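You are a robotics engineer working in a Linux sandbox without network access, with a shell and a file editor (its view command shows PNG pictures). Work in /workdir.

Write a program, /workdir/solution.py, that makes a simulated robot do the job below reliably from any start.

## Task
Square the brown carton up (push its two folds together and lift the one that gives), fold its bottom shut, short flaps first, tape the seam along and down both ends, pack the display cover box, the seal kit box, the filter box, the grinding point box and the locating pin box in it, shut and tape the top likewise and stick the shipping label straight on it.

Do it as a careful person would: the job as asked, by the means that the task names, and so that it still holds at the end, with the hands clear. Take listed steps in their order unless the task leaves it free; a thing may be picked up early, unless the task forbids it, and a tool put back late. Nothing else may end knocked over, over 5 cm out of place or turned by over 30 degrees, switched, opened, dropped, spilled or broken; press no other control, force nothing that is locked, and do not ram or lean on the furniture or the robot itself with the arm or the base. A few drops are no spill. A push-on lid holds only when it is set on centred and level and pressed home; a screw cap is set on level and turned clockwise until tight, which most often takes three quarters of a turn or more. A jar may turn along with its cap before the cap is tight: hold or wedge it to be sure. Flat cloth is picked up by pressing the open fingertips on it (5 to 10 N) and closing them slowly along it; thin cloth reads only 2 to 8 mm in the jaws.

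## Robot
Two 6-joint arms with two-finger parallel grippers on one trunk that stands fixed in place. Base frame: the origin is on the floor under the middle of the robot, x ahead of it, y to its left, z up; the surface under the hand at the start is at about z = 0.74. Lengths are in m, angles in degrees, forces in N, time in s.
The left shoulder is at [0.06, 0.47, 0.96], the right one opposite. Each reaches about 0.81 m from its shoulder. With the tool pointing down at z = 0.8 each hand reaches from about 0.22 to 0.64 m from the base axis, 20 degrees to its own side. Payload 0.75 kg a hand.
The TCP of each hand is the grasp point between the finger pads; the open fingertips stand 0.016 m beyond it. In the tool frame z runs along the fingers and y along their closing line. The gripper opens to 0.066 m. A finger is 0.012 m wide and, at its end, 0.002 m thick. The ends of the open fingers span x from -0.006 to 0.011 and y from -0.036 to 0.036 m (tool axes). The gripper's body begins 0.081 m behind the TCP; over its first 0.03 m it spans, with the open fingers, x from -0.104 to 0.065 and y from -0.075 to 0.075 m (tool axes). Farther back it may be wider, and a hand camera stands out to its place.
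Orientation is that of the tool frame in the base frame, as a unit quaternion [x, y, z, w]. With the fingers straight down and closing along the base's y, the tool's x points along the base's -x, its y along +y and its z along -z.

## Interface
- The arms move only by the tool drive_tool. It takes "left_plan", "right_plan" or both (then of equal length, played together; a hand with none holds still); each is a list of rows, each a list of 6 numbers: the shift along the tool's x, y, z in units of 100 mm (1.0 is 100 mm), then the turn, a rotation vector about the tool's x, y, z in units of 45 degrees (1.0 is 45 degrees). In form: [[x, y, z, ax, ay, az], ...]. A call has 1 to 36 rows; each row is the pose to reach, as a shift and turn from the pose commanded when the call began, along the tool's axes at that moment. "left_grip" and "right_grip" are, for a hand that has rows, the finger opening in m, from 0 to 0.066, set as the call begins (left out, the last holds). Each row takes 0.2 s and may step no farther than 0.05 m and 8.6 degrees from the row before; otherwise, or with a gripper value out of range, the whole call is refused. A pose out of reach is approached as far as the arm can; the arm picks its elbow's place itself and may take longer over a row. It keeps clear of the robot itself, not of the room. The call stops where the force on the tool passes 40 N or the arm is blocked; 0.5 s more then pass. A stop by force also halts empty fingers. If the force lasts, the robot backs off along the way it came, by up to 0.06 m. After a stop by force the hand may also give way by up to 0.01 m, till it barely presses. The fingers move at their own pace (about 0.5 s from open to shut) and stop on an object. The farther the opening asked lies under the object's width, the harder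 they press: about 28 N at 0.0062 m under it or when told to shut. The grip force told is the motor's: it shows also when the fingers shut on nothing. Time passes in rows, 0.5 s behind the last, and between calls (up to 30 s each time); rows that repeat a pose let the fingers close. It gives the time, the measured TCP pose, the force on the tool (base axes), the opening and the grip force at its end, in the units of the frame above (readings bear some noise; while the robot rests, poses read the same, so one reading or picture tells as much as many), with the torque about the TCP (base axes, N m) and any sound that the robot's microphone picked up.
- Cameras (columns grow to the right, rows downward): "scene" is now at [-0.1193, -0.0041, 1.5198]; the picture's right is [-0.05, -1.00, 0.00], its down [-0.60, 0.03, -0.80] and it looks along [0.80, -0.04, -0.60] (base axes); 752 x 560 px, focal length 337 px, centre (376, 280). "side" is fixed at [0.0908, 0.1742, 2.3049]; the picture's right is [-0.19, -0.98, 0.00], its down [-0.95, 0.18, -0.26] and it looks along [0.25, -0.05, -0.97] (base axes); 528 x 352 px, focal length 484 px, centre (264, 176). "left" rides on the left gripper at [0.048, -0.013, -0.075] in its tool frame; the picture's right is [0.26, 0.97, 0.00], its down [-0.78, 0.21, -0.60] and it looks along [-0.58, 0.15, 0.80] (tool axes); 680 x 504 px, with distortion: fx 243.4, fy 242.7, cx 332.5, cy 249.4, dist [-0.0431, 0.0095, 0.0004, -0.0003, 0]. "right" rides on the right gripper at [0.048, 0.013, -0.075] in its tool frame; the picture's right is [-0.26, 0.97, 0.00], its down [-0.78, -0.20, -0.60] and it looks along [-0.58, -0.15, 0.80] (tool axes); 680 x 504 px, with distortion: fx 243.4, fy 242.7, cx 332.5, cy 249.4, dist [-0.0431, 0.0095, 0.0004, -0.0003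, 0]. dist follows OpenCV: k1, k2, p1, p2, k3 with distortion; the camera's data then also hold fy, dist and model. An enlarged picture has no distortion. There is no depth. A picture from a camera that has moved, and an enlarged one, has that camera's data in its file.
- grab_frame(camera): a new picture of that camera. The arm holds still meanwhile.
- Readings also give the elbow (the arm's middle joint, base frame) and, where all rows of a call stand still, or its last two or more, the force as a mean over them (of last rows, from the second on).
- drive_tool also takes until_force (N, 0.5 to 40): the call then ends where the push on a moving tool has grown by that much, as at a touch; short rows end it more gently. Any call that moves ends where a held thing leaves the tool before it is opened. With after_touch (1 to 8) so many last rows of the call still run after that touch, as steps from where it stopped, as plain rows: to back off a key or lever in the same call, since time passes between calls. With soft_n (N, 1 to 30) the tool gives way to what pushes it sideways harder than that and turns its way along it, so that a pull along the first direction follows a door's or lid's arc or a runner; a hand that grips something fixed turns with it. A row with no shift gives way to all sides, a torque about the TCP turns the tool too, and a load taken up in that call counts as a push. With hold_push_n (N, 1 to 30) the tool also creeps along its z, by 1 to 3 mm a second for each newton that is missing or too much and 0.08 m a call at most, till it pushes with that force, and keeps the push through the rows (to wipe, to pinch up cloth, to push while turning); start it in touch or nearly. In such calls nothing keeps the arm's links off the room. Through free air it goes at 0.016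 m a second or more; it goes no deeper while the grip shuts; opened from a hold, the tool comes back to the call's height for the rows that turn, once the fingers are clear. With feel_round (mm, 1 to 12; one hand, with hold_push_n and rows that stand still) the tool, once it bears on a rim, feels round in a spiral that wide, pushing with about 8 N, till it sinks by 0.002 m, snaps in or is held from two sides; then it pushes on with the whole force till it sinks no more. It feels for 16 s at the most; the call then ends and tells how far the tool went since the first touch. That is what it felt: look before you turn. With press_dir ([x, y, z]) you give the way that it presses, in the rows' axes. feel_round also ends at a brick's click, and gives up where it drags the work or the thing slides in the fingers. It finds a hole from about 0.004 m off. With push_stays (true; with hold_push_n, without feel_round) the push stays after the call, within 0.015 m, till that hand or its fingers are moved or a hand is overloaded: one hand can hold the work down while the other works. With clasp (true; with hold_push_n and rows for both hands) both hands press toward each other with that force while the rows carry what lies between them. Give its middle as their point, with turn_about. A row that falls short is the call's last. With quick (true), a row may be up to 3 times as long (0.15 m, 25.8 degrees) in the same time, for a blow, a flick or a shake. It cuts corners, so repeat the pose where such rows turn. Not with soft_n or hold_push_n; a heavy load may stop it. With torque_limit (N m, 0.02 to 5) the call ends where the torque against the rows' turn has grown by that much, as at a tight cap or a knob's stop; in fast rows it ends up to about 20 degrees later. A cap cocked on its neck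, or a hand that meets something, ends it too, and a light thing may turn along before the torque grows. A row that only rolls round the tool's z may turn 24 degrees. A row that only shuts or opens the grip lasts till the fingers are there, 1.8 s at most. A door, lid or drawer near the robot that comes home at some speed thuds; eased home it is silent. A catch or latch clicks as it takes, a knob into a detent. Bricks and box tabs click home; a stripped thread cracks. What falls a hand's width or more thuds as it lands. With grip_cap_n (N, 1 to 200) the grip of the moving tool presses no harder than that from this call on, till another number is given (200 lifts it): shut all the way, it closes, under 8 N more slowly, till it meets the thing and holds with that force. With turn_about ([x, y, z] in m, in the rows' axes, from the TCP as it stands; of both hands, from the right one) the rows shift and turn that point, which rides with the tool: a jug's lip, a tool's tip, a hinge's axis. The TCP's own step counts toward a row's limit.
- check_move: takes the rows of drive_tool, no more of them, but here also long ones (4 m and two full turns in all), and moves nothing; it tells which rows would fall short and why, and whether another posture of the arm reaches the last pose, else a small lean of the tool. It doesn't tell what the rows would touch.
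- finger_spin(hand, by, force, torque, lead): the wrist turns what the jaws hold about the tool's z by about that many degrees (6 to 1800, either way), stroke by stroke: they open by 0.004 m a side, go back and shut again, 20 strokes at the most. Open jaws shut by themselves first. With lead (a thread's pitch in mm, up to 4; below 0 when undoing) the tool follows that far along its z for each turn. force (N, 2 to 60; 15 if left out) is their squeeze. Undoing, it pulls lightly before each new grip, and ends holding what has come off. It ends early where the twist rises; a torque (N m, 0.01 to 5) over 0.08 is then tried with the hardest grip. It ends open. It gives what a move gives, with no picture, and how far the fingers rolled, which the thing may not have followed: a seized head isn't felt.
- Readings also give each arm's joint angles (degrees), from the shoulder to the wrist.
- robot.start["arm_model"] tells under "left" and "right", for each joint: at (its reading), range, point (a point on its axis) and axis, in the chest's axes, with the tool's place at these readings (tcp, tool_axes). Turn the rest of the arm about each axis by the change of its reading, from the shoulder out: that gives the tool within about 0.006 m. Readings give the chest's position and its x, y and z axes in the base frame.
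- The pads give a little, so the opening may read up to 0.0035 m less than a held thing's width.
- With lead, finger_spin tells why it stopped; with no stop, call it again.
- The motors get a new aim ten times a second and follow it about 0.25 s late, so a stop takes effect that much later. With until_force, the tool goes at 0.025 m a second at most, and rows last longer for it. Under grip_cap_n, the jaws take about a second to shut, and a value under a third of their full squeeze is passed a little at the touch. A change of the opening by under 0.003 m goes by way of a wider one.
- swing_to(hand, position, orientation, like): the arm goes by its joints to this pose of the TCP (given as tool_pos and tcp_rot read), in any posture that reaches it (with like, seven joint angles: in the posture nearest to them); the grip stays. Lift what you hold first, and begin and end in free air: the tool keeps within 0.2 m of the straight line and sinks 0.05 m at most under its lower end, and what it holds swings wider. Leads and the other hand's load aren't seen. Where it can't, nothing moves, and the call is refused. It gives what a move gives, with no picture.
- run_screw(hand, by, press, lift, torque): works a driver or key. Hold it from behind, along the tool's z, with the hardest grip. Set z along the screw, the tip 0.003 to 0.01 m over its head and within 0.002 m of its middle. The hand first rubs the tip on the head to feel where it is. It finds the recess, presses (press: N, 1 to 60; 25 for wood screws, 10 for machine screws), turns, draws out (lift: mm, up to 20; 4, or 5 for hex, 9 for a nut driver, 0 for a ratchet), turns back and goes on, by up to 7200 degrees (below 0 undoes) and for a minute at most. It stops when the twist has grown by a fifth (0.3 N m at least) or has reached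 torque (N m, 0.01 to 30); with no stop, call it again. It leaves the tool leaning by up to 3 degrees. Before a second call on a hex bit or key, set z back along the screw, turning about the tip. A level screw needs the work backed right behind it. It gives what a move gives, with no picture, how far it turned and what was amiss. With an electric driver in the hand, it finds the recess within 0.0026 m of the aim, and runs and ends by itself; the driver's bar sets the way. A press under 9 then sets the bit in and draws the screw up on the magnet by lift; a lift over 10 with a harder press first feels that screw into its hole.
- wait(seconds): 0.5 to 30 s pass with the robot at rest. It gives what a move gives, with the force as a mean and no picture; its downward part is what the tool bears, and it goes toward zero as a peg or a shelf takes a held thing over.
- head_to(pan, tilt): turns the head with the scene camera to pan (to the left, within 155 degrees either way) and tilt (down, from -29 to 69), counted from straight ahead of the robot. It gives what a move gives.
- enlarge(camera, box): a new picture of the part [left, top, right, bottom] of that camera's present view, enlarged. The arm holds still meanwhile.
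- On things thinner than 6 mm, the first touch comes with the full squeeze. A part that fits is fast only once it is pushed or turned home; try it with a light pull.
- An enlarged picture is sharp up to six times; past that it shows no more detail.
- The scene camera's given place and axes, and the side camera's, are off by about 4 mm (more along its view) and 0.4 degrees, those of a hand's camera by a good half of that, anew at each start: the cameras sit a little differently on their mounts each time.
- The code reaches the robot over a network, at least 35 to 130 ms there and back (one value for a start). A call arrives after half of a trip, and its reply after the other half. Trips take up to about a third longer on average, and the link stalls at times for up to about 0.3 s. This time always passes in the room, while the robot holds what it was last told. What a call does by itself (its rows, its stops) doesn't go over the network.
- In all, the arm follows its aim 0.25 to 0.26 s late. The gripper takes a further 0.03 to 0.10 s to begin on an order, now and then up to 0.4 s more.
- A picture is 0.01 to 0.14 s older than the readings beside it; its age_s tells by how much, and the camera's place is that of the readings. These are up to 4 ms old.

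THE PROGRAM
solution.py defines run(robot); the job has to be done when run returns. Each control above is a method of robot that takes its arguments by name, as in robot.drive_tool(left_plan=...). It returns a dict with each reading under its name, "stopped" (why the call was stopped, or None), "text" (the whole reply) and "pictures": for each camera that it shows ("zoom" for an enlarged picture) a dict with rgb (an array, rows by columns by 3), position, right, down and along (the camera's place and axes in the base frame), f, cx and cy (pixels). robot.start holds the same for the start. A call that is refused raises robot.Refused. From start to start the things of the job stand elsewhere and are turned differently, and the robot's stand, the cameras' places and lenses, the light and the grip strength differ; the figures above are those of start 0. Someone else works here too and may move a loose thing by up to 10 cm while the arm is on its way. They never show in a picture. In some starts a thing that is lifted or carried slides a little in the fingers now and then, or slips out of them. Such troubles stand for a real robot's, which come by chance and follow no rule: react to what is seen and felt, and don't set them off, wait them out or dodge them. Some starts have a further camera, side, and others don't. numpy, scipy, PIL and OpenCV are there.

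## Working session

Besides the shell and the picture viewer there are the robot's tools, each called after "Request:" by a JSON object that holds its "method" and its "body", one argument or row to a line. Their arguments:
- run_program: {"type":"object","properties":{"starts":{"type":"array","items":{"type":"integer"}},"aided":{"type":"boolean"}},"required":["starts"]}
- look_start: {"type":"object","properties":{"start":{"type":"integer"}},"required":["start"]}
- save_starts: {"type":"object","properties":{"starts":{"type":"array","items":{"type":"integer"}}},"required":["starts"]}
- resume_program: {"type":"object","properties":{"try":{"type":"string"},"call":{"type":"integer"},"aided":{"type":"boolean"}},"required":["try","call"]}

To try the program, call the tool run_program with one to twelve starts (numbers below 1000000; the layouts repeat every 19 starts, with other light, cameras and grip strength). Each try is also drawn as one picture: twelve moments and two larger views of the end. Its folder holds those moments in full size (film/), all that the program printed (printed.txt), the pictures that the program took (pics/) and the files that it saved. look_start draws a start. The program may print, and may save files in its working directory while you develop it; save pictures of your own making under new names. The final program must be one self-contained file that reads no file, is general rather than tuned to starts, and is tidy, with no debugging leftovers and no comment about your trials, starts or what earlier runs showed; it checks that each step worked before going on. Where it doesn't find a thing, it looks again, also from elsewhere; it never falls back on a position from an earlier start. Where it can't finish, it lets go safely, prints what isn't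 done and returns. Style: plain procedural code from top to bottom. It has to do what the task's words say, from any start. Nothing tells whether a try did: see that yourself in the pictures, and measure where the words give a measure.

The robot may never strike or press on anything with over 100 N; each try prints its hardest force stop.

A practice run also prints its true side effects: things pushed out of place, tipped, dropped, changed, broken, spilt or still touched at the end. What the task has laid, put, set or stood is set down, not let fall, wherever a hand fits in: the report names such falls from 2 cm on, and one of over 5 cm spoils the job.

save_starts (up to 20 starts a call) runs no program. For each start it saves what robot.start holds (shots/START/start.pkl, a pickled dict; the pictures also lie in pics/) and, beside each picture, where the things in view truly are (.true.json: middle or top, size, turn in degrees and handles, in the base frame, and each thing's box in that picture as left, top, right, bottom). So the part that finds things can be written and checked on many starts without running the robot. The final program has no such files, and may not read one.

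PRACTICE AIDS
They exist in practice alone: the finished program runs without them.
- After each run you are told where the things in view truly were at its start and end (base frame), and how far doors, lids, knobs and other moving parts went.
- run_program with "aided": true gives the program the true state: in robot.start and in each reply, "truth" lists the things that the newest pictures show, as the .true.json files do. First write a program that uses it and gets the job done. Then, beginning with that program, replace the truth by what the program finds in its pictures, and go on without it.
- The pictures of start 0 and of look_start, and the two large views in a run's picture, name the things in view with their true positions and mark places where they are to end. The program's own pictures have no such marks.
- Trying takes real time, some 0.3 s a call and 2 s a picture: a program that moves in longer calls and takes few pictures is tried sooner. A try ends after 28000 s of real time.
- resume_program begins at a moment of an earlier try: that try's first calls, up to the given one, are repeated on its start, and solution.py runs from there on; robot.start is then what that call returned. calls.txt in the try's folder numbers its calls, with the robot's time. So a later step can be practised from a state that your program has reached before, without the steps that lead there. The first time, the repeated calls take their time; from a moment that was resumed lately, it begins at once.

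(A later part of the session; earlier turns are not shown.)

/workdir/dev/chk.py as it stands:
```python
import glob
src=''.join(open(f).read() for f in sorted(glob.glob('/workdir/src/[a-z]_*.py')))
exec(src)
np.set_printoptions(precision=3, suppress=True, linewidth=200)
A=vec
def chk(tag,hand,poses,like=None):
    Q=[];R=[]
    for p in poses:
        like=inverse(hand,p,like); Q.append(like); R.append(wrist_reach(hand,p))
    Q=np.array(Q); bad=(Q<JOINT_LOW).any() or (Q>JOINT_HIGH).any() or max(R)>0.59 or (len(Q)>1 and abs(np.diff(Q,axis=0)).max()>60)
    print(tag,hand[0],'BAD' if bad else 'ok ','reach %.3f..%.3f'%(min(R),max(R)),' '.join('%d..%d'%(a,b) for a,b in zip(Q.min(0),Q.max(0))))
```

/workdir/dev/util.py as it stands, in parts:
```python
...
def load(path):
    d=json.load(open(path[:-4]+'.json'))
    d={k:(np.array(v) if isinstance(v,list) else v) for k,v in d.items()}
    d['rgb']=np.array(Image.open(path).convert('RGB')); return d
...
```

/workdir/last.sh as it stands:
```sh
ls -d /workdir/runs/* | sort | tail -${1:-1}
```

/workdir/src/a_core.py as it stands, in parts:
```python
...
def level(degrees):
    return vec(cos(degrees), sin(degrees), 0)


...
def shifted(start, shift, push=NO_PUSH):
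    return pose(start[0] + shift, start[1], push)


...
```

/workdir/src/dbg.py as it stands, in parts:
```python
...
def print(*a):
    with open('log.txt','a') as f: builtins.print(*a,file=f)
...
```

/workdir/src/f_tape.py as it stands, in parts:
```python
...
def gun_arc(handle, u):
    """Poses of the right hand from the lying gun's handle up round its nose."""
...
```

```bash
cd /workdir; cat src/c_see.py
```

```text
# ---------------------------------------------------------------- seeing
# A shape is a function from rows of parameters to edges (row, edge, end, xyz) and panels (row, panel, corner, xyz).

def project(picture, points):
    rays = np.asarray(points) - picture["position"]
    sideways = np.stack([rays @ picture["right"], rays @ picture["down"]], axis=-1)
    return vec(picture["cx"], picture["cy"]) + picture["f"] * sideways / np.maximum(rays @ picture["along"], 0.01)[..., None]


def on_plane(picture, pixels, height):
    """The points at that height which the pixels show."""
    sideways = (np.asarray(pixels, float) + 0.5 - vec(picture["cx"], picture["cy"])) / picture["f"]
    rays = picture["along"] + sideways @ np.array([picture["right"], picture["down"]])
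    return picture["position"] + rays * ((height - picture["position"][2]) / rays[..., 2:])


def displaced(picture, shift, turn):
    axes = turn @ np.column_stack([picture["right"], picture["down"], picture["along"]])
    return dict(picture, position=picture["position"] + shift, right=axes[:, 0], down=axes[:, 1], along=axes[:, 2])


def remounted(picture, error):
    """The picture with its camera shifted and turned by error, which is in the camera's axes."""
    axes = np.column_stack([picture["right"], picture["down"], picture["along"]])
    return displaced(picture, axes @ error[:3], Rotation.from_rotvec(axes @ error[3:], degrees=True).as_matrix())


def overview():
    picture = remounted(call("grab_frame", camera="scene")["pictures"]["scene"], state["camera error"])
    state["view"] = dict(picture, rgb=None, size=vec(*picture["rgb"].shape[1::-1]))
    return picture


def enlarged(camera, box):
    return call("enlarge", camera=camera, box=np.round(box).astype(int).tolist())["pictures"]["zoom"]


def look_at(point, radius):
    """An enlarged scene picture of that much room round a point."""
    view, size = state["view"], state["view"]["size"]
    half = min(view["f"] * radius / ((point - view["position"]) @ view["along"]), size[1] / 2) * size / size[1]
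    middle = np.clip(project(view, point), half, size - half)
    return remounted(enlarged("scene", np.r_[middle - half, middle + half]), state["camera error"])


def hand_view(hand):
    """The middle of a hand camera's view, free of distortion."""
    height, width = state["robot"].start["pictures"][hand]["rgb"].shape[:2]
    picture = enlarged(hand, vec(0.15, 0, 0.85, 0.7) * (width, height, width, height))
    read, true = read_pose(hand), measured(hand)
    turn = true[1] @ read[1].T
    return displaced(picture, true[0] + turn @ (picture["position"] - read[0]) - picture["position"], turn)


def colours(picture):
    """Hue in degrees from -60 to 300, saturation and brightness."""
    hue, saturation, value = cv2.split(cv2.cvtColor(cv2.GaussianBlur(np.float32(picture["rgb"] / 255), (0, 0), 1), cv2.COLOR_RGB2HSV))
    return (hue + 60) % 360 - 60, saturation, value


def arm_pixels(picture):
    _, saturation, value = colours(picture)
    grey = (saturation * value < 0.07) & (value < 0.6)
    return ndimage.binary_dilation(ndimage.binary_opening(grey, iterations=4), iterations=6)


def painted(picture, paint):
    hue, saturation, value = colours(picture)
    if paint == "white":
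        return (saturation < 0.2) & (value > 0.5)
    low, high, least = {"red": (-20, 14, 0.4), "wood": (22, 42, 0.25), "tape": (22, 40, 0.68), "yellow": (40, 65, 0.6),
                        "green": (110, 165, 0.3), "blue": (205, 240, 0.4)}[paint]
    return (hue > low) & (hue < high) & (saturation > least) & (value > 0.12)


def blobs(mask, least):
    """The pixels (column, row) of each patch of a mask, largest first; thin gaps are bridged."""
    labels, count = ndimage.label(ndimage.binary_dilation(mask))
    found = [np.argwhere((labels[window] == i + 1) & mask[window])[:, ::-1] + (window[1].start, window[0].start)
             for i, window in enumerate(ndimage.find_objects(labels))]
    return sorted((pixels for pixels in found if len(pixels) >= least), key=len, reverse=True)


def edge_field(picture, ignore=None, faint=0.05):
    """Per pixel, a complex number: how clear an edge is, at twice the angle of its normal."""
    light = cv2.GaussianBlur(np.log(np.float32(picture["rgb"]) + 20), (0, 0), 1.3)
    light = light + 1.5 * (light - light.mean(axis=2, keepdims=True))
    slope = cv2.Sobel(light, -1, 1, 0, scale=1 / 8) + 1j * cv2.Sobel(light, -1, 0, 1, scale=1 / 8)
    field = (slope ** 2).mean(axis=2)
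    strength = np.sqrt(abs(field)) + 1e-6
    field = field / (strength * (strength + faint))
    return field if ignore is None else field * ~ignore


def spread_along(ends, count=10):
    share = ((np.arange(count) + 0.5) / count)[:, None]
    return ends[..., :1, :] * (1 - share) + ends[..., 1:, :] * share


def in_sight(eye, points, panels):
    """Which points no panel hides; the panels are parallelograms."""
    corner, u, v = panels[:, 0], panels[:, 1] - panels[:, 0], panels[:, 3] - panels[:, 0]
    to_panel = np.linalg.inv(np.stack([u, v, np.cross(u, v)], axis=-1))
    start = np.einsum("pij,pj->pi", to_panel, eye - corner)
    way = np.einsum("pij,...j->...pi", to_panel, points - eye)
    share = -start[:, 2] / (way[..., 2] + 1e-12)
    hit = start[:, :2] + share[..., None] * way[..., :2]
    return ~((share > 0) & (share < 0.993) & (abs(hit - 0.5) < 0.499).all(axis=-1)).any(axis=-1)


def edge_support(picture, field, edges):
    """How well the picture shows each piece of each edge, and the pieces' lengths in pixels."""
    ends = project(picture, edges)
    way = (ends[..., 1, :] - ends[..., 0, :]) @ np.array([1, 1j])
    pixels = np.float32(spread_along(ends) - 0.5)
    found = cv2.remap(field, pixels.reshape(len(ends), -1, 2), None, cv2.INTER_LINEAR).reshape(pixels.shape)
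    twice = -(way / (abs(way) + 1e-9)) ** 2
    return found[..., 0] * twice.real[..., None] + found[..., 1] * twice.imag[..., None], abs(way)[..., None]


def fit(picture, field, shape, guess, spread, blurs=(7, 3.5, 1.8), rows=240, rounds=22):
    """The parameters, within spread of the guess, at which a shape's edges match the picture; and how well."""
    guess, spread, random = np.asarray(guess, float), np.asarray(spread, float), np.random.default_rng(0)
    crowd, best = random.uniform(-1, 1, (rows, len(guess))), np.zeros(len(guess))
    for blur in blurs:
        blurred = cv2.GaussianBlur(np.float32(np.dstack([field.real, field.imag])), (0, 0), blur)
        edges, panels = shape((guess + best * spread)[None])
        weights = edge_support(picture, blurred, edges)[1] * in_sight(picture["position"], spread_along(edges[0]), panels[0])

        def merit(rows):
            support = edge_support(picture, blurred, shape(guess + rows * spread)[0])[0]
            return (support * weights).sum(axis=(1, 2)) / weights.sum() - 0.004 * (rows ** 2).sum(axis=1)

        crowd = np.clip(crowd + random.normal(0, 0.01 * blur, crowd.shape), -1, 1)
        merits = merit(crowd)
        for _ in range(rounds):
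            leader = crowd[random.choice(np.argsort(-merits)[:rows // 8], rows)]
            pull, mix = random.uniform(0.3, 1, (2, rows, 1))
            trial = crowd + pull * (leader - crowd) + 0.6 * mix * (random.permutation(crowd) - random.permutation(crowd))
            trial = np.clip(np.where(random.random(crowd.shape) < 0.85, trial, crowd), -1, 1)
            tried = merit(trial)
            crowd[tried > merits], merits = trial[tried > merits], np.maximum(tried, merits)
        best = crowd[merits.argmax()].copy()
    return guess + best * spread, merits.max()


def panel(middle, u, v):
    return np.stack([middle - u - v, middle + u - v, middle + u + v, middle - u + v], axis=-2)


def outlined(panels):
    panels = np.stack(panels, axis=1)
    return np.stack([panels, np.roll(panels, 1, axis=2)], axis=3).reshape(len(panels), -1, 2, 3), panels


def levels(degrees):
    return cos(degrees) * X + sin(degrees) * Y


# ---------------------------------------------------------------- getting ready

HEAD_POSES = ((0, 48), (18, 42), (-18, 54))
# Where each hand shows its shut fingertips to the scene camera: x, distance from the middle, z, azimuth, pitch.
SHOWINGS = ((0.32, 0.41, 0.9, 0, 90), (0.28, 0.38, 0.92, 60, 20), (0.26, 0.35, 0.98, 60, 40), (0.28, 0.12, 1.04, 120, 50),
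            (0.37, 0.14, 0.92, 140, 50), (0.46, 0.12, 0.9, 90, 90), (0.46, 0.12, 0.9, 90, 50), (0.43, 0.13, 0.91, 30, 20),
            (0.31, 0.33, 0.94, 0, 15))
ZERO_ERROR_SIZE, CAMERA_ERROR_SIZE = vec(1.5, 0.4, 0.3, 3.5, 1, 0), vec(0.003, 0.003, 0.006, 0.3, 0.3, 0.3)


def turn_head(pan, tilt):
    call("head_to", pan=pan, tilt=tilt)
    return overview()


def search(name, find):
    """What find returns, looking again from other head poses while that is None."""
    found = find()
    if found is None:
        for head in HEAD_POSES[1:]:
            turn_head(*head)
            found = find()
            if found is not None:
                break
        turn_head(*HEAD_POSES[0])
    if found is None:
        raise Trouble(f"the {name} is not to be seen")
    return found


def tip_pixel(picture, hand):
    """Where the picture shows the dark wedge of the shut fingers end, or None."""
    tip, (_, saturation, value), reach = fingertip(hand), colours(picture), 70
    dark = (value < 0.55 * np.percentile(value, 80)) & (saturation * value < 0.12)
    wedge = np.array([(x * thick, y * wide, -back) for back, thick, wide in ((0, 0.002, 0.001), (0.02, 0.007, 0.008))
                      for x in (-1, 1) for y in (-1, 1)])
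    corners = project(picture, tip + wedge @ measured(hand)[1].T) - project(picture, tip)
    behind, offsets = unit(corners[4:].mean(axis=0)), np.dstack(np.mgrid[-reach:reach + 1, -reach:reach + 1][::-1])
    near = offsets @ behind < (corners[4:] @ behind).min()
    inside = near & (cv2.fillConvexPoly(np.zeros(near.shape), cv2.convexHull(np.int32(np.round(corners + reach))), 1) > 0)
    halo = near & ndimage.binary_dilation(inside, iterations=9) & ~inside
    match = cv2.filter2D(np.float32(dark), -1, np.float32(inside / inside.sum() - halo / halo.sum()), borderType=cv2.BORDER_CONSTANT)
    _, best, _, pixel = cv2.minMaxLoc(match)
    if best < 0.65:
        return None
    pixels = np.argwhere(dark)[:, ::-1]
    pixels = pixels[np.linalg.norm(pixels - pixel, axis=1) < 18]
    return pixels[pixels @ behind < (pixels @ behind).min() + 4].mean(axis=0) + 0.5


def show_tip(hand, x, aside, z, azimuth, pitch):
    tip, ahead = vec(x, SIDE[hand] * aside, z), aim(-SIDE[hand] * azimuth, pitch)[:, 2]
    line = np.cross(ahead, tip - state["view"]["position"])
    swing(hand, min((tip_at(tip, frame(ahead, side * line)) for side in (-1, 1)), key=lambda each: abs(inverse(hand, each)[5])))


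def calibrate():
    """Find the joints' zero errors and the scene camera's mounting error from where the fingertips are seen."""
    sights = []
    move(left=wanted("left"), right=wanted("right"), left_grip=0, right_grip=0)
    for showing in SHOWINGS:
        for hand in HANDS:
            show_tip(hand, *showing)
        wait(0.5)
        for hand in HANDS:
            picture = look_at(fingertip(hand), 0.08)
            pixel = tip_pixel(picture, hand)
            if pixel is not None:
                sights.append((hand, joint_angles(hand), picture, pixel))

    def errors(row):
        return dict(zip(HANDS, row[:12].reshape(2, 6) * ZERO_ERROR_SIZE)), row[12:] * CAMERA_ERROR_SIZE

    def misses(row):
        zeros, camera = errors(row)
        for hand, q, picture, pixel in sights:
            tip = tip_of(forward(hand, q + zeros[hand]))
            yield (project(remounted(picture, camera), tip) - pixel) * np.linalg.norm(tip - picture["position"]) / picture["f"]

    def residuals(row, scale):
        return np.r_[np.ravel([miss / 0.0012 / np.sqrt(1 + np.linalg.norm(miss) / scale) for miss in misses(row)]), row]

    row = optimize.least_squares(residuals, np.zeros(18), args=(0.003,), max_nfev=12).x
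    sights = [sight for sight, miss in zip(sights, misses(row)) if np.linalg.norm(miss) < 0.006]
    if min(sum(sight[0] == hand for sight in sights) for hand in HANDS) < 4:
        raise Trouble("the fingertips are not to be seen")
    row = optimize.least_squares(residuals, row, args=(0.02,), max_nfev=8).x
    zeros, state["camera error"] = errors(row)
    note('calib', len(sights), zeros, state["camera error"], np.round(1000 * np.linalg.norm(list(misses(row)), axis=1), 1))
    for hand in HANDS:
        state[hand]["zero error"] = zeros[hand]


def get_ready():
    park()
    turn_head(*HEAD_POSES[0])
    calibrate()
    park()
    find_table(overview())


def find_table(picture):
    """The corners of the wooden top, as far as the picture shows it."""
    points = on_plane(picture, blobs(ndimage.binary_opening(painted(picture, "wood"), iterations=3), 1)[0], TABLE)
    state["table"] = cv2.boxPoints(cv2.minAreaRect(np.float32(points[points[:, 0] < 0.6, :2])))


def table_edge(y):
    """The x of the table's near edge."""
    near = state["table"][np.argsort(state["table"][:, 0])[:2]]
    return np.polyval(np.polyfit(near[:, 1], near[:, 0], 1), y)


def on_table(point):
    return table_edge(point[1]) - 0.03 < point[0] < 0.9 and state["table"][:, 1].min() < point[1] < state["table"][:, 1].max()


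# ---------------------------------------------------------------- finding boxes and the label

COMPASS = levels(np.arange(0, 360, 15)[:, None])[:, :2]
CORNERS = np.array([(x, y, z) for x in (-0.5, 0.5) for y in (-0.5, 0.5) for z in (0, 1)])


def fit_block(picture, pixels, size, floor):
    """The misfit in m, place and heading at which a block of that size best fills a patch of pixels."""
    extent = ((pixels + 0.5) @ COMPASS.T).max(axis=0) + 0.3
    start = on_plane(picture, (pixels.min(axis=0) + pixels.max(axis=0)) / 2, floor + size[2] / 2)
    scale = np.linalg.norm(start - picture["position"]) / picture["f"]

    def misfit(row):
        corners = vec(row[0], row[1], floor) + CORNERS * size @ rot(Z, 1000 * row[2]).T
        return ((project(picture, corners) @ COMPASS.T).max(axis=0) - extent) * scale

    fits = [optimize.least_squares(misfit, (start[0], start[1], yaw / 1000), loss="soft_l1", f_scale=0.001, max_nfev=25)
            for yaw in (0, 45, 90, 135)]
    best = min(fits, key=lambda result: result.cost)
    return abs(best.fun).mean(), vec(best.x[0], best.x[1], 0), level(1000 * best.x[2])


def blocks_in(picture, paint, size, floor):
    """The patches of that paint which may be a block of that size, the likeliest first: misfit, place and heading."""
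    found = []
    for pixels in blobs(ndimage.binary_opening(painted(picture, paint)), 30)[:25]:
        points = on_plane(picture, pixels, floor + size[2] / 2)
        if 0.6 < np.linalg.norm(np.ptp(points, axis=0)) / np.linalg.norm(size) < 2 and on_table(points.mean(axis=0)):
            found.append(fit_block(picture, pixels, size, floor))
    return sorted((each for each in found if each[0] < 0.012), key=lambda each: each[0])


# ---------------------------------------------------------------- finding the carton

def carton_panels(middle, along, across, up, upper_flaps, lower_flaps=True):
    """Walls and flaps; upper_flaps holds the angles of the far, near, left and right one."""
    long, short, panels = (LENGTH - CARD) / 2, (WIDTH - CARD) / 2, []
    sides = ((along, long, across, short, SHORT_FLAP), (-along, long, across, short, SHORT_FLAP),
             (across, short, along, long, LONG_FLAP), (-across, short, along, long, LONG_FLAP))
    for (out, away, side, half, flap), angle in zip(sides, upper_flaps):
        wall, way = middle + away * out, cos(angle) * up - sin(angle) * out
        panels += [panel(wall, half * side, HEIGHT / 2 * up),
                   panel(wall + (HEIGHT / 2 + flap - LONG_FLAP) * up + LONG_FLAP / 2 * way, (half - 0.002) * side, LONG_FLAP / 2 * way)]
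        if lower_flaps:
            panels.append(panel(wall - (HEIGHT + flap) / 2 * up, (half - 0.002) * side, flap / 2 * up))
    return panels


def flat_carton(rows):
    """Parameters as for lying_carton: the upper layer's outline, slots and creases."""
    x, y, yaw = rows.T[..., None]
    along = levels(yaw)
    middle, deep = x * X + y * Y + (TABLE + 0.008) * Z, np.cross(Z, along)
    spans = ((-0.036, 0.076), (0.152, 0.11))
    return outlined([panel(middle + ahead * along + away * deep, half * along, length * deep)
                     for ahead, half in spans for away, length in ((-0.089, 0.038), (0.089, 0.038))]
                    + [panel(middle + 0.075 * along, 0.187 * along, 0.05 * deep)])


def lying_carton(rows):
    """Parameters: the middle of the wall that it lies on, that wall's heading, and how far it is erected."""
    x, y, yaw, erected = rows.T[..., None]
    along = levels(yaw)
    across = cos(erected) * along + sin(erected) * Z
    middle = x * X + y * Y + (TABLE + CARD / 2) * Z + (WIDTH - CARD) / 2 * across
    return outlined(carton_panels(middle, along, across, np.cross(along, Z), (0, 0, 0, 0)))


def standing_carton(on_flaps):
    """Parameters: the middle, the heading, how far it is out of square, and the upper flaps' angles."""
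    def shape(rows):
        x, y, yaw, skew, *flaps = rows.T[..., None]
        middle = x * X + y * Y + (TABLE + HEIGHT / 2 + on_flaps * LONG_FLAP) * Z
        return outlined(carton_panels(middle, levels(yaw), levels(yaw + 90 + skew), Z + 0 * x, flaps, on_flaps))
    return shape


def match(shape, point, radius, guess, spread, least, carton=True):
    """Look at a point and fit a shape there; None if it does not match."""
    picture = look_at(point, radius)
    ignore = arm_pixels(picture) | (carton & ndimage.binary_dilation(painted(picture, "white"), iterations=6))
    found, merit = fit(picture, edge_field(picture, ignore), shape, guess, spread)
    note('match', found, round(merit, 3)); sketch(picture, shape, found)
    return found if merit > least else None


def find_slots(picture):
    """The flat carton's place and heading, roughly, from the two dark slots between its flaps."""
    grid = np.stack([*np.mgrid[0.1:0.8:0.002, -0.2:0.35:0.002], np.full((350, 275), TABLE + 0.008)], axis=-1)
    light = np.log(np.float32(picture["rgb"][..., 0]) + 20)
    dark = np.minimum(cv2.morphologyEx(light, cv2.MORPH_BLACKHAT, np.ones((1, 11))), 0.5) * ~painted(picture, "white")
    dark = cv2.remap(cv2.GaussianBlur(dark, (0, 0), 1.5), np.float32(project(picture, grid) - 0.5), None, cv2.INTER_LINEAR)
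    found = []
    for yaw in range(-124, -55, 2):
        def seen(spots):
            steps = np.round(np.outer(spots, level(yaw + 90)[:2]) / 0.002).astype(int)
            return np.mean([np.roll(dark, -step, axis=(0, 1)) for step in steps], axis=0)
        slot, between = np.linspace(0.055, 0.115, 9), np.linspace(-0.04, 0.04, 9)
        merit = np.minimum(seen(slot), seen(-slot)) - 0.7 * seen(between)
        found.append((merit.max(), *(grid.reshape(-1, 3)[merit.argmax()] - 0.041 * level(yaw))[:2], yaw))
    note('slots', np.round(max(found), 3))
    return max(found)[1:]


def find_flat_carton():
    rough = find_slots(look_at(vec(0.42, 0.05, TABLE), 0.3))
    middle = vec(*rough[:2], TABLE) + WIDTH / 2 * level(rough[2])
    found = match(flat_carton, middle, 0.2, rough, (0.012, 0.008, 3), 0.15)
    return None if found is None else (vec(*found[:2], 0), level(found[2]))


def find_lying_carton(middle, along):
    """The middle and heading of the wall that it lies on, and how far it is erected; or None."""
    for erected, spread, least in ((92, (0.03, 0.045, 10, 9), 0.24), (70, (0.07, 0.11, 18, 60), 0.2)):
        found = match(lying_carton, middle + (TABLE + 0.06) * Z, 0.24, (*middle[:2], heading(along), erected), spread, least)
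        if found is not None:
            return vec(*found[:2], 0), level(found[2]), found[3]
    return None


def find_carton(flaps, centre=None, along=None, leeway=25):
    """Look at the standing carton and note its middle and heading. Returns the angles of the upper flaps."""
    centre, along = state["carton"] if centre is None else (centre, along)
    shape, point = standing_carton(state["bottom up"]), centre + (top_height() - 0.03) * Z

    def find():
        for radius, place, turn, least in ((0.19, 0.025, 12, 0.165), (0.28, 0.12, 35, 0.18)):
            found = match(shape, point, radius, (*centre[:2], heading(along), 0, *flaps), (place, place, turn, 10, *[leeway] * 4), least)
            if found is not None:
                return found
        return None

    found = search("carton", find)
    state["carton"] = vec(*found[:2], 0), level(found[2] + found[3] / 3)
    return found[4:]


def top_height():
    return TABLE + HEIGHT + state["bottom up"] * LONG_FLAP


# ---------------------------------------------------------------- finding the tape gun
# Gun axes: u from the handle to the roller, v toward the roll's side, w along the roller.

ROLL, ROLL_RADIUS, CORE_RADIUS, TAPE_WIDTH = vec(0.127, 0.022, 0), 0.054, 0.0375, 0.048
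ROLLER, ROLLER_RADIUS = vec(0.232, -0.037, 0), 0.012
GUN_HEIGHT = TABLE + 0.029              # of its middle plane as it lies


def gun_outline(eye):
    """Edges and hiding panels of the gun in its own frame, as seen from eye."""
    edges, panels, face = [], [], TAPE_WIDTH / 2 * Z

    def arc(centre, radius, middle, sweep, count):
        points = centre + radius * levels(middle + np.linspace(-sweep, sweep, count + 1)[:, None])
        edges.extend(zip(points[:-1], points[1:]))
        return points

    for centre, radius, end, count in ((ROLL, ROLL_RADIUS, face, 12), (ROLLER, ROLLER_RADIUS, 1.1 * face, 5)):
        facing = heading(eye - centre)
        rim = arc(centre - face, radius, facing, 87, count)
        arc(centre + end, radius, facing, *((180, 2 * count) if eye[2] > end[2] else (87, count)))
        edges += [(point, point + 2 * face) for point in rim[[0, -1]]]
        panels.append(panel(centre, 0.95 * radius * level(facing + 90), face))
        panels += [panel(centre + face, 0.93 * radius * level(turn), 0.25 * radius * level(turn + 90)) for turn in range(0, 180, 30)]
    arc(ROLL + face, CORE_RADIUS, 0, 180, 24)
    edges += [(vec(-0.06, v, w), vec(0.05, v, w)) for v in (-0.012, 0.012) for w in (-0.0165, 0.0165) if (v * eye[1] > 0) != (w * eye[2] > 0)]
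    leaves, meets = ROLL + ROLL_RADIUS * level(27), ROLLER - ROLLER_RADIUS * level(27)
    edges += [(leaves + side * face, meets + side * face) for side in (-1, 1)]
    panels.append(panel((leaves + meets) / 2, (meets - leaves) / 2, 0.95 * face))
    return np.array(edges), np.array(panels)


def gun_at(picture, origin, axes, pivot, basis=np.eye(3), hiding=np.zeros((0, 4, 3))):
    """Parameters, in the axes of basis: a shift, and a turn about pivot (a point of the gun) in degrees."""
    edges, panels = gun_outline(axes.T @ (picture["position"] - origin))

    def shape(rows):
        turns = Rotation.from_rotvec(rows[:, 3:] @ basis.T, degrees=True).as_matrix() @ axes
        places = (origin + axes @ pivot + rows[:, :3] @ basis.T)[:, None, None]
        moved = [places + (points - pivot) @ turns.transpose(0, 2, 1)[:, None] for points in (edges, panels)]
        return moved[0], np.concatenate([moved[1], np.broadcast_to(hiding, (len(rows), *hiding.shape))], axis=1)
    return shape
```

```bash
cd /workdir; cat src/c_things.py src/d_square.py src/d_turn.py
```

```text
# ---------------------------------------------------------------- the loose things

# name: paint, size, hand, place in the carton (along, across), and whether it lies on the first box
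BOXES = {
    "display cover box": ("white", vec(0.110, 0.058, 0.024), "left", (0.0, 0.0), False),
    "seal kit box": ("green", vec(0.050, 0.050, 0.025), "left", (0.068, 0.015), False),
    "filter box": ("yellow", vec(0.060, 0.036, 0.036), "left", (0.0, 0.033), True),
    "grinding point box": ("red", vec(0.055, 0.045, 0.022), "left", (-0.068, 0.015), False),
    "locating pin box": ("blue", vec(0.055, 0.040, 0.028), "right", (0.0, -0.034), True),
}
LABEL, FEEDER_TOP = vec(0.114, 0.076, 0.0005), 0.815


def block_shape(size, floor):
    """Parameters: the middle and the heading."""
    def shape(rows):
        x, y, yaw = rows.T[..., None]
        u, v, w = size[0] / 2 * levels(yaw), size[1] / 2 * levels(yaw + 90), size[2] / 2 * Z + 0 * x
        middle = x * X + y * Y + floor * Z + w
        return outlined([panel(middle + w, u, v)] + [panel(middle + side * out, across, w) for out, across in ((u, v), (v, u))
                                                     for side in (-1, 1) if size[2] > 0.01])
    return shape


def find_block(paint, size, floor, picture):
    """Place and heading of a block, from a picture of the table and a closer look; or None."""
    found = []
    for _, place, along in blocks_in(picture, paint, size, floor)[:3]:
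        near = look_at(place + floor * Z, 0.12)
        for _, spot, along in blocks_in(near, paint, size, floor):
            if np.linalg.norm(spot - place) < 0.04:
                row, merit = fit(near, edge_field(near), block_shape(size, floor), (*spot[:2], heading(along)),
                                 (0.02, 0.02, 14), rows=100, rounds=14)
                note('block', paint, row, round(merit, 2)); sketch(near, block_shape(size, floor), row)
                found.append((merit, vec(*row[:2], 0), level(row[2])))
                break
        if found and found[-1][0] > 0.42:
            break
    best = max(found, key=lambda each: each[0], default=None)
    return best[1:] if best and best[0] > 0.28 else None


def find_box(name, picture=None):
    return find_block(*BOXES[name][:2], TABLE, picture or overview())


def find_label(picture=None):
    found = find_block("white", LABEL, FEEDER_TOP, picture or overview())
    return found and (found[0], found[1] * np.sign(found[1][0]))


def find_gun(picture=None):
    """The middle of the lying gun's handle and the way to its roller, or None."""
    picture = picture or overview()
    reds = [on_plane(picture, pixels, GUN_HEIGHT + 0.02) for pixels in blobs(ndimage.binary_opening(painted(picture, "red")), 30)]
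    reds = [(points.mean(axis=0) * (1, 1, 0), sorted(cv2.minAreaRect(np.float32(points[:, :2]))[1])) for points in reds]
    for hub in (middle for middle, sides in reds if 0.055 < sides[0] and sides[1] < 0.095 and on_table(middle)):
        for handle in (middle for middle, sides in reds if sides[1] > 0.09 and 0.08 < np.linalg.norm(middle - hub) < 0.17):
            yaw = heading(hub - handle) - heading(ROLL)
            lying = gun_at(picture, hub - rot(Z, yaw) @ ROLL + GUN_HEIGHT * Z, rot(Z, yaw), ROLL)
            found = match(lying, (hub + handle) / 2 + TABLE * Z, 0.17, np.zeros(6), (0.015, 0.015, 0, 0, 0, 12), 0.2, carton=False)
            if found is not None:
                return hub + found[:3] - rot(Z, yaw + found[5]) @ ROLL, level(yaw + found[5])
    return None


def survey():
    picture = overview()
    state["things"] = {name: find_box(name, picture) or search(name, lambda: find_box(name)) for name in BOXES}
    state["things"]["label"] = find_label(picture) or search("label", find_label)
    state["things"]["gun"] = state["gun's place"] = find_gun(picture) or search("tape gun", find_gun)


def block(centre, along, length, width, top):
    """Something that stands on the table, for the hand to keep clear of."""
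    return centre[:2], np.array([along[:2], np.cross(Z, along)[:2]]), vec(length, width) / 2, top


def obstacles(but=None):
    blocks = []
    for name, (place, along) in state["things"].items():
        if name == "label" and but != name:
            blocks.append(block(place + 0.02 * along, along, 0.15, 0.12, FEEDER_TOP))
        elif name == "gun":
            blocks += [block(place + rot(Z, heading(along)) @ vec(0.155, 0.012, 0), along, 0.17, 0.125, TABLE + 0.06),
                       block(place, along, 0.13, 0.024, TABLE + 0.047)]
        elif name != but:
            blocks.append(block(place, along, *BOXES[name][1] + TABLE * Z))
    return blocks


def hull(width):
    """Points on the hand in the tool frame, with the fingers that far apart."""
    points = []
    for back in np.linspace(0, 0.09, 7):
        for x in (-min(0.006 + 0.36 * back, 0.026), min(0.011 + 0.46 * back, 0.034)):
            points += [(x, side * (width / 2 + min(0.003 + 0.3 * back, 0.022)), back) for side in (-1, 1)]
    points += [(x, y, back) for x in (-0.028, 0.028) for y in np.linspace(-0.075, 0.075, 7) for back in (0.097, 0.125)]
    points += [(x, y, back) for y in (-0.024, 0.024)
               for x, back in ((-0.065, 0.105), (-0.085, 0.1), (-0.104, 0.113), (-0.1, 0.15), (0.05, 0.08), (0.065, 0.09),
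                               (0.06, 0.12), (0.04, 0.16), (0.04, 0.22), (-0.04, 0.22))]
    return np.array(points) * vec(1, 1, -1) + TIP[2] * Z


def clearance(target, points, blocks):
    points = target[0] + points @ target[1].T
    least = points[:, 2].min() - TABLE + 0.02
    for centre, axes, half, top in blocks:
        out = np.column_stack([abs((points[:, :2] - centre) @ axes.T) - half, points[:, 2] - top])
        least = min(least, (np.linalg.norm(np.maximum(out, 0), axis=1) + np.minimum(out.max(axis=1), 0)).min())
    return least


def feasible(hand, target):
    q = inverse(hand, target)
    return wrist_reach(hand, target) < REACH and (q > JOINT_LOW + 8).all() and (q < JOINT_HIGH - 8).all() and q[4] > 12


# ---------------------------------------------------------------- squaring up

FORK = 0.03                             # the right hand's opening round the fold that gives
HINGE_HEIGHT = 0.0087                   # of that fold in the flat carton


def at_folds(middle, along, erected, stance, force=0.0, gap=0.0, rise=0.0):
    """The left fingertips at the fold that stays down and the right hand's outer one at the fold that rises."""
    away, wall = np.cross(Z, along), cos(erected) * along + sin(erected) * Z
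    aside, leans = stance
    middle = middle + aside * away + TABLE * Z
    low = middle - (LENGTH / 2 + gap) * along + np.interp(erected, (17, 36, 60), (0.001, 0.004, 0.006)) * Z
    corner = middle + (LENGTH / 2 - CARD) * along + (CARD + rise) * Z + (0.15 + gap) * wall
    push = force * (unit(low - corner) if erected < 85 else -wall)
    left, right = (rot(along, lean * np.interp(erected, (45, 82), (1, 0))) @ rot(away, np.interp(erected, (20, 82), tilts)) @ frame(-Z, -along)
                   for lean, tilts in zip(leans, ((-29, -35), (20, 30))))
    return {"left": tip_at(low, left, -push - np.interp(erected, (17, 26), (2, 0)) * Z * (force > 0)),
            "right": tip_at(corner + FORK / 2 * right[:, 1], right, push)}


def choose_stance(middle, along):
    """Where along the folds to push and how to lean each hand, so that both keep clear of other things."""
    def cost(hand, aside, lean):
        target = at_folds(middle, along, 2, (aside, (lean, lean)), gap=0.012)[hand]
        room = clearance(target, hull(FORK * (hand == "right")), blocks)
        return (abs(lean) / 10 + 50 * abs(aside) + 1000 * max(0.02 - room, 0) + max(28 - inverse(hand, target)[4], 0) / 2
                + 200 * max(wrist_reach(hand, target) - REACH, 0))

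    blocks, stances = obstacles(), []
    for aside in (0, -0.015, 0.015, -0.03, 0.03):
        best = [min((cost(hand, aside, lean), lean) for lean in range(-30, 31, 5)) for hand in HANDS]
        stances.append((best[0][0] + best[1][0], (aside, (best[0][1], best[1][1]))))
    note('stance', min(stances))
    return min(stances)[1]


def crack_open(middle, along, stance, rise):
    """Push the flat carton's folds together and lift the right one. It gives only if pushed right at its hinges.

    Returns by how much the fingertips came together."""
    def span():
        return np.linalg.norm(fingertip("left") - fingertip("right"))

    apart = at_folds(middle, along, 2, stance, gap=0.011)
    come_down(raised(apart, 0.012), 0.1, right_grip=FORK)
    move(left=shifted(apart["left"], -0.002 * Z), right=shifted(apart["right"], -(HINGE_HEIGHT + 0.002) * Z), step=0.004)
    rise += fingertip("right")[2] - (tip_of(apart["right"])[2] - HINGE_HEIGHT) - 0.0017; rep('table'); note('rise', rise)
    move(left=shifted(measured("left"), 0.002 * Z), right=at_folds(middle, along, 2, stance, gap=0.007, rise=rise)["right"], step=0.006)
    settle(*HANDS, tolerance=0.0005); rep('hinge')
    middle = middle + 0.007 * along
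    move(left=[shifted(wanted("left"), 0.018 * along), shifted(wanted("left"), 0.022 * along, 4 * along)], step=0.005); rep('touch')
    move_both([at_folds(middle, along, 2, stance, 8, rise=rise)], step=0.005)
    flat = span(); rep('pinch')
    for angle, force in ((12, 8), (14, 13), (17, 18), (26, 16), (36, 12)):
        move_both([at_folds(middle, along, angle, stance, force)], step=0.012); note(angle, round(1000 * (flat - span())))
        if flat - span() > 0.03:
            break
    closed = flat - span()
    if not 0.01 < closed < 0.03:
        move_both([at_folds(middle, along, 6, stance, 5 * (closed < 0.03)), raised(apart, 0.006), raised(apart, 0.1)], step=0.015)
    return closed


def erect(middle, along, stance):
    """Raise the right fold further and bend the carton past square, so that it springs back to square."""
    end = work_place(-0.005)

    def at(angle, force):
        share = np.interp(angle, (36, 82), (0, 1))
        return at_folds(middle + share * (end - middle), unit(along + share ** 2 * (-Y - along)), angle, stance, force)

    move_both([at(angle, force) for angle, force in ((45, 8), (55, 7), (65, 6), (75, 6), (82, 6))], step=0.015); rep(82)
    move(right=at(85, 6)["right"], step=0.015)
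    move(left=[shifted(wanted("left"), vec(0, 0.02, 0.03)), shifted(wanted("left"), vec(0, 0.1, 0.2))])
    move(right=[at(angle, 6)["right"] for angle in (95, 105, 115, 125, 133)], step=0.015); see(133)
    wait(12)
    move(right=[at(angle, force)["right"] for angle, force in ((120, 4), (105, 3), (88, 2))], step=0.02); see(88)
    shift("right", 0.08 * (Z - Y))
    return end - 0.03 * Y


def square_up():
    rise = 0.0
    for _ in range(6):
        middle, along = search("carton", find_flat_carton)
        stance = choose_stance(middle, along)
        closed = crack_open(middle, along, stance, rise)
        if 0.01 < closed < 0.03:
            break
        rise += 0.0013 if closed < 0.03 else -0.002
        park()
    else:
        raise Trouble("the carton does not open")
    middle, along, erected = find_lying_carton(erect(middle + 0.007 * along, along, stance), -Y); cart()
    state["carton"] = middle, along


# ---------------------------------------------------------------- turning the carton between both hands

CLAMP_OPENING, CLAMP_FORCE = 0.03, 10


def clamp(centre, across, half, line, lift, force=0.0, gap=0.0):
    """Both hands' open fingertips on opposite walls, set in a row along line, wrists raised by lift."""
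    poses = {}
    for hand in HANDS:
        inward = -SIDE[hand] * across
        axes = frame(inward, SIDE[hand] * line)
        axes = axes @ rot(Y, lift)
        lead = max(edge * axes[:, 0] @ inward for edge in (-0.004, 0.004))
        poses[hand] = tip_at(centre - inward * (half + lead + gap), axes, force * inward)
    return poses


def take_between(hold):
    """Come down on both sides and close in; hold gives the poses for a force and a gap."""
    apart = hold(0, 0.025)
    for hand in HANDS:
        swing(hand, shifted(apart[hand], 0.1 * Z))
    move_both([apart], left_grip=CLAMP_OPENING, right_grip=CLAMP_OPENING)
    settle(*HANDS)
    return move_both([hold(0, 0), hold(CLAMP_FORCE, 0)], step=0.008)


def release_between(hold):
    move_both([hold(0, 0), hold(0, 0.03)], step=0.01)
    move_both([{hand: shifted(wanted(hand), 0.14 * Z + 0.04 * SIDE[hand] * Y) for hand in HANDS}])


def work_place(y):
    """Where the carton is taped: as near as the table's edge allows."""
    return vec(np.clip(table_edge(y) + 0.105, 0.38, 0.44), y, 0)


def stand_bottom_up():
    """From lying on a long wall to standing on its open top flaps."""
    def hold(place, along, angle, force, gap=0.0):
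        return clamp(place, -along, LENGTH / 2, rot(-along, angle) @ np.cross(Z, along), 30 * cos(angle), force, gap)

    (middle, along), goal, off_middle = state["carton"], work_place(0), 0.005
    start = middle + (TABLE + WIDTH / 2) * Z - off_middle * np.cross(Z, along)
    end = goal + (TABLE + LONG_FLAP + HEIGHT / 2 + off_middle) * Z
    take_between(lambda force, gap: hold(start, along, 0, force, gap)); see('clamped')
    move_both([hold(start + 0.04 * Z, along, 0, CLAMP_FORCE)]
              + [hold(end + 0.05 * Z, -Y, angle, CLAMP_FORCE) for angle in range(0, 91, 10)], step=0.02); see('turned')
    move_both([hold(end - 0.003 * Z, -Y, 90, CLAMP_FORCE)], step=0.008)
    release_between(lambda force, gap: hold(end - 0.003 * Z, -Y, 90, force, gap))
    state["bottom up"] = True
    find_carton((0, 0, 0, 0), goal, -Y); cart()


def turn_by_flap(goal, goal_along):
    """Slide the carton round by its upright right flap."""
    centre, along = state["carton"]
    across = np.cross(Z, along)
    start = tip_at(centre - (WIDTH - CARD) / 2 * across + (top_height() + 0.035) * Z, rot(across, 15) @ frame(-Z, across))
    swing("right", shifted(start, 0.08 * Z))
    move(right=start, right_grip=0.045)
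    settle("right")
    grip("right", 0)
    turn = wrap(heading(goal_along) - heading(along))
    move(right=[turned(start, centre, rot(Z, share * turn), share * (goal - centre)) for share in np.linspace(0, 1, 9)[1:]], step=0.02, turn=5)
    settle("right"); rep('yawed', 'right')
    grip("right", 0.045)
    shift("right", 0.08 * Z)
    state["carton"] = goal, goal_along


def turn_over(centre, along, goal, goal_along):
    """From standing on its open top flaps to standing on its taped bottom."""
    def hold(place, along, angle, force, gap=0.0):
        across = np.cross(Z, along)
        return clamp(place, across, WIDTH / 2, rot(across, 20 - angle) @ -along, -30 * cos(angle), force, gap)

    off_middle = 0.022
    start, end = centre + (TABLE + LONG_FLAP + HEIGHT / 2 - off_middle) * Z, goal + (TABLE + HEIGHT / 2 + off_middle) * Z
    air = (centre + goal) / 2 + (TABLE + 0.19) * Z
    take_between(lambda force, gap: hold(start, along, 0, force, gap))
    move_both([hold(start + 0.04 * Z, along, 0, CLAMP_FORCE)]
              + [hold(air, level(-5), angle, CLAMP_FORCE) for angle in range(0, 181, 10)]
              + [hold(end + 0.03 * Z, goal_along, 180, CLAMP_FORCE)], step=0.02)
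    move_both([hold(end - 0.003 * Z, goal_along, 180, CLAMP_FORCE)], step=0.006)
    release_between(lambda force, gap: hold(end - 0.003 * Z, goal_along, 180, force, gap))
```

```bash
cd /workdir; cat src/e_flaps.py src/g_pack.py; cat > /tmp/c1.py <<'E'
exec(open('/workdir/dev/chk.py').read())
import pickle
L=pickle.load(open('/workdir/dev/lay.pkl','rb'))
for i in (L.keys() if isinstance(L,dict) else range(len(L))):
    g=L[i][1]['red tape gun']; h=A(*g['handles'][0]); u=level(g['yaw'])
    arc=gun_arc(h,u)
    chk('%d h%.2f,%.2f y%.0f'%(i,h[0],h[1],g['yaw']),'right',[shifted(arc[0],0.1*Z)]+arc+[shifted(arc[0],0.22*Z)])
E
python3 /tmp/c1.py
```

```text
# ---------------------------------------------------------------- flaps
# A flap's angle is 0 upright, 90 shut, and below 0 opened outward.

FLAP_FORCE = 2.8                        # what a crease resists with, at the fingertips


def flap_point(hinge, out, angle, radius, clearance):
    """A point at radius along a flap, by clearance off its outer face."""
    return hinge + radius * (cos(angle) * Z - sin(angle) * out) + clearance * (cos(angle) * out + sin(angle) * Z)


def leaning(out, tilt, line):
    """Fingers down, closing along line, with the wrist tilted toward out."""
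    return rot(np.cross(Z, out), tilt) @ frame(-Z, line)


def on_flaps(middle, out, half, angle, radius, clearance, tilts, force=0.0, swerve=(0, 0)):
    """Both hands' shut fingertips at two opposite flaps; out points to the left hand's, middle lies between the hinges."""
    poses = {}
    for hand, tilt, turn in zip(HANDS, np.broadcast_to(tilts, 2), swerve):
        outward = SIDE[hand] * out
        hinge = middle + outward * (half - CARD / 2)
        way = rot(Z, turn) @ outward
        axes = leaning(way, tilt, easy_line(hand, hinge, way))
        push = -force * (cos(angle) * outward + sin(angle) * Z)
        poses[hand] = within_reach(hand, tip_at(flap_point(hinge, outward, angle, radius, clearance), axes, push))
    return poses


def raised(poses, by):
    return {hand: within_reach(hand, shifted(target, by * Z)) for hand, target in poses.items()}


def come_down(poses, height, left_grip=0.0, right_grip=0.0):
    for hand in HANDS:
        swing(hand, raised(poses, height)[hand])
    move_both([poses], left_grip=left_grip, right_grip=right_grip)
    settle(*HANDS)


def fold_short_flaps(centre, along, top, tilts):
    """Bend both far in, so that they spring back to about level."""
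    middle = centre + (top - 1.5 * CARD) * Z

    def at(angle, clearance=0.004, force=FLAP_FORCE):
        tilt = [np.interp(angle, [0, 60, 155], [start, start - 5, 8]) for start in tilts]
        return on_flaps(middle + np.interp(angle, [0, 60, 100], [0.004, 0.006, 0.002]) * Z, -along, LENGTH / 2, angle,
                        np.interp(angle, [60, 90, 155], [0.05, 0.047, 0.044]), clearance, tilt, force)

    come_down(at(0, 0.035, 0), 0.07)
    move_both([at(0, force=0), at(20), at(40)], step=0.012)
    settle(*HANDS)
    move_both([at(60), at(80)], step=0.012)
    settle(*HANDS)
    move_both([at(angle) for angle in (100, 115, 130, 145, 158)], step=0.012); see('155')
    wait(15)
    move_both([at(angle, force=0) for angle in (130, 100, 70)] + [raised(at(70, force=0), 0.1)])


def spread_long_flaps(centre, along):
    middle = centre + (TABLE + HEIGHT - CARD / 2) * Z

    def at(angle, clearance=-0.006):
        return on_flaps(middle, np.cross(Z, along), WIDTH / 2, angle, 0.055, clearance, np.interp(angle, [-60, 0], [15, 32]))

    come_down(at(0, -0.035), 0.08)
    move_both([at(angle) for angle in range(0, -121, -15)], step=0.015)
    wait(3)
    move_both([at(angle) for angle in (-90, -60, -40)] + [raised(at(-40), 0.1)])


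def fold_long_flaps(centre, along, top, start):
    """Shut both from the angle start, and leave the left hand pressing on both."""
    across = np.cross(Z, along)
    middle = centre + (top - CARD / 2) * Z

    def at(angle, radius=0.05, force=FLAP_FORCE):
        return on_flaps(middle + np.interp(angle, [-60, 0, 90], [0, 0.006, 0]) * Z, across, WIDTH / 2, angle, radius, 0.0055, 45,
                        force, (10, 40))

    come_down(at(start - 35, 0.09 if start else 0.06, 0), 0.09)
    move_both([at(angle) for angle in np.linspace(start, 90, 2 + int(90 - start) // 15)] + [at(90, force=7)], step=0.015); see('90')
    axes, point = aim(heading(along) - 35, 63), centre + top * Z - 0.075 * along
    move(left=[shifted(at(90)["left"], 0.008 * Z), tip_at(point + 0.025 * across + 0.014 * Z, axes)], step=0.015)
    move(left=[tip_at(point + 0.014 * Z, axes), tip_at(point + 0.003 * Z, axes, -14 * Z)], left_grip=0.066, step=0.008)
    move(right=[shifted(at(90)["right"], 0.03 * Z), shifted(at(90)["right"], 0.1 * Z - 0.1 * Y)])


# ---------------------------------------------------------------- packing

FLOOR = TABLE + 2 * CARD + 0.001
GRIP_DEPTH = 0.013                      # fingertips under a box's top


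def open_carton_blocks(centre, along):
    across = np.cross(Z, along)
    blocks = []
    for side in (-1, 1):
        blocks += [block(centre + side * along * (LENGTH / 2 - CARD + 0.05), along, 0.1, WIDTH, TABLE + HEIGHT + SHORT_FLAP),
                   block(centre + side * across * (WIDTH / 2 - CARD + 0.04), along, LENGTH, 0.08, TABLE + HEIGHT),
                   block(centre + side * across * (WIDTH / 2 + 0.055), along, LENGTH, 0.04, TABLE + HEIGHT + 0.02)]
    return blocks


def grasps(name, place, along, blocks):
    """Ways to take a box that lies at place: cost, pitch, gripped width and pose."""
    _, (length, width, height), hand = BOXES[name][:3]
    found = []
    for line, size in ((np.cross(Z, along), width), (along, length)):
        if size > max(width, 0.055):
            continue
        points = hull(min(size + 0.02, 0.066))
        for side in (-1, 1):
            for pitch in range(-50, 51, 5):
                axes = frame(-Z, side * line) @ rot(Y, pitch)
                target = tip_at(place + (TABLE + height - GRIP_DEPTH) * Z + 0.008 * axes[:, 2] * vec(1, 1, 0), axes)
                if feasible(hand, target) and feasible(hand, shifted(target, 0.06 * Z)):
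                    room = clearance(target, points, blocks)
                    found.append((abs(pitch) * 0.15 + (size - width) * 1000 + 2500 * max(0.012 - room, 0), pitch, size, target))
    return found


def placings(name, centre, along, blocks):
    """Ways to hold a box over its place in the carton: cost, pitch, roll and pose."""
    _, (length, width, height), hand, (ahead, aside), stacked = BOXES[name]
    across = np.cross(Z, along)
    rest = centre + ahead * along + aside * across + (FLOOR + stacked * 0.024) * Z
    points, found = hull(width + 0.008), []
    for line in (along, -along) + ((across, -across) if length < 0.1 else ()):
        for pitch in range(-40, 41, 5):
            for roll in range(-20, 21, 5):
                axes = frame(-Z, line) @ rot(X, roll) @ rot(Y, pitch)
                target = tip_at(rest + (height - GRIP_DEPTH + width / 2 * abs(sin(roll))) * Z, axes)
                if wrist_reach(hand, target) < REACH:
                    room = clearance(target, points, blocks)
                    if room > -0.005 and feasible(hand, target):
                        found.append((2500 * max(0.012 - room, 0), pitch, roll, target))
    return found


def plan_transfer(name, place, lying, others, centre, along, inside):
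    """The best pair of a grasp and a hold over the box's place in the carton."""
    takes, puts = grasps(name, place, lying, others), placings(name, centre, along, inside)
    pairs = [(take[0] + put[0] + 0.05 * (put[2] ** 2 + (take[1] - put[1]) ** 2), take, put) for take in takes for put in puts]
    return min(pairs, key=lambda pair: pair[0], default=None)


def pack_box(name, centre, along, inside):
    _, (length, width, height), hand, (ahead, aside), stacked = BOXES[name]
    place, lying, others = locate_box(name)
    cost, (_, pitch, size, take), (_, put_pitch, roll, put) = plan_transfer(name, place, lying, others, centre, along, inside)
    print(name, 'cost %.0f' % cost, pitch, put_pitch, roll, size)
    travel = TABLE + HEIGHT + SHORT_FLAP + 0.05

    def over(target, height):
        return within_reach(hand, shifted(target, (height - target[0][2]) * Z))

    swing(hand, over(take, TABLE + 0.16))
    move(**{hand: shifted(take, 0.04 * Z), hand + "_grip": min(size + 0.02, 0.066)})
    settle(hand)
    move(**{hand: take}, step=0.015)
    grip(hand, 0); rep('grip', hand)
    middle = shifted(put, -0.01 * np.sign(ahead) * along)
    move(**{hand: [shifted(take, 0.04 * Z), over(take, travel)]}); rep('up', hand)
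    swing(hand, over(middle, travel + 0.01))
    lift = 0.008 if stacked or not ahead else 0.032
    move(**{hand: [over(middle, TABLE + HEIGHT), shifted(middle, lift * Z), shifted(put, lift * Z)]}, step=0.02)
    settle(hand)
    move(**{hand: put}, until_force=20); rep('put', hand); dzoom(centre+0.82*Z,0.16)
    grip(hand, min(size + 0.008, 0.066))
    move(**{hand: [shifted(put, 0.03 * Z), shifted(middle, 0.045 * Z), over(middle, travel)]}, step=0.025)
    inside.append(block(centre + ahead * along + aside * np.cross(Z, along), np.cross(Z, along), length, width,
                        FLOOR + height + stacked * 0.024))
0 h0.50,-0.33 y3 r ok  reach 0.506..0.581 14..16 31..48 44..78 0..0 56..89 -168..-166Traceback (most recent call last):
  File "/tmp/c1.py", line 5, in <module>
    g=L[i][1]['red tape gun']; h=A(*g['handles'][0]); u=level(g['yaw'])
      ~~~~~~~^^^^^^^^^^^^^^^^
KeyError: 'red tape gun'
```

```bash
cd /workdir; cat > /tmp/c1.py <<'E'
exec(open('/workdir/dev/chk.py').read())
import pickle
L=pickle.load(open('/workdir/dev/lay.pkl','rb'))
for i in (L.keys() if isinstance(L,dict) else range(len(L))):
    g=L[i][1].get('red tape gun')
    if not g: print(i,'none'); continue
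    h=A(*g['handles'][0]); u=level(g['yaw'])
    arc=gun_arc(h,u)
    chk('%d h%.2f,%.2f y%.0f'%(i,h[0],h[1],g['yaw']),'right',[shifted(arc[0],0.1*Z)]+arc+[shifted(arc[0],0.22*Z)])
arc=gun_arc(A(0.495,-0.26,0.769),level(-7)); chk('x','right',[shifted(arc[0],0.1*Z)]+arc+[shifted(arc[0],0.22*Z)])
E
python3 /tmp/c1.py; tail -5 $(./last.sh)/log.txt; tail -8 $(./last.sh)/calls.txt | cut -c1-300
```

```text
0 h0.50,-0.33 y3 r ok  reach 0.506..0.581 14..16 31..48 44..78 0..0 56..89 -168..-166
1 none
2 none
3 none
4 h0.48,-0.28 y4 r ok  reach 0.503..0.577 20..22 30..46 46..79 0..0 56..89 -163..-161
5 none
6 none
7 none
8 none
9 none
10 none
11 none
12 none
13 none
14 none
15 none
16 none
17 none
18 none
x r BAD reach 0.521..0.591 20..23 35..51 37..72 0..0 59..92 -152..-149
match [  0.4049  -0.0292 -20.6157   3.0085  89.9603  89.9971  90.7374  89.7792] 0.284
 C=([0.381, -0.104, 0.866], -21.0, 90) Fbf=90.3 bbf=90.1 btf=-1.0 bw=87.6 lbf=90.4 ltf=-0.0 lw=92.4 rbf=90.0
match [-0.0052  0.0012  0.      0.      0.      1.9716] 0.372
127 182.0 s drive_tool
128 184.2 s drive_tool
129 186.0 s drive_tool
130 186.7 s enlarge
131 186.8 s enlarge
132 187.4 s grab_frame
133 187.5 s enlarge
134 190.1 s swing_to
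```

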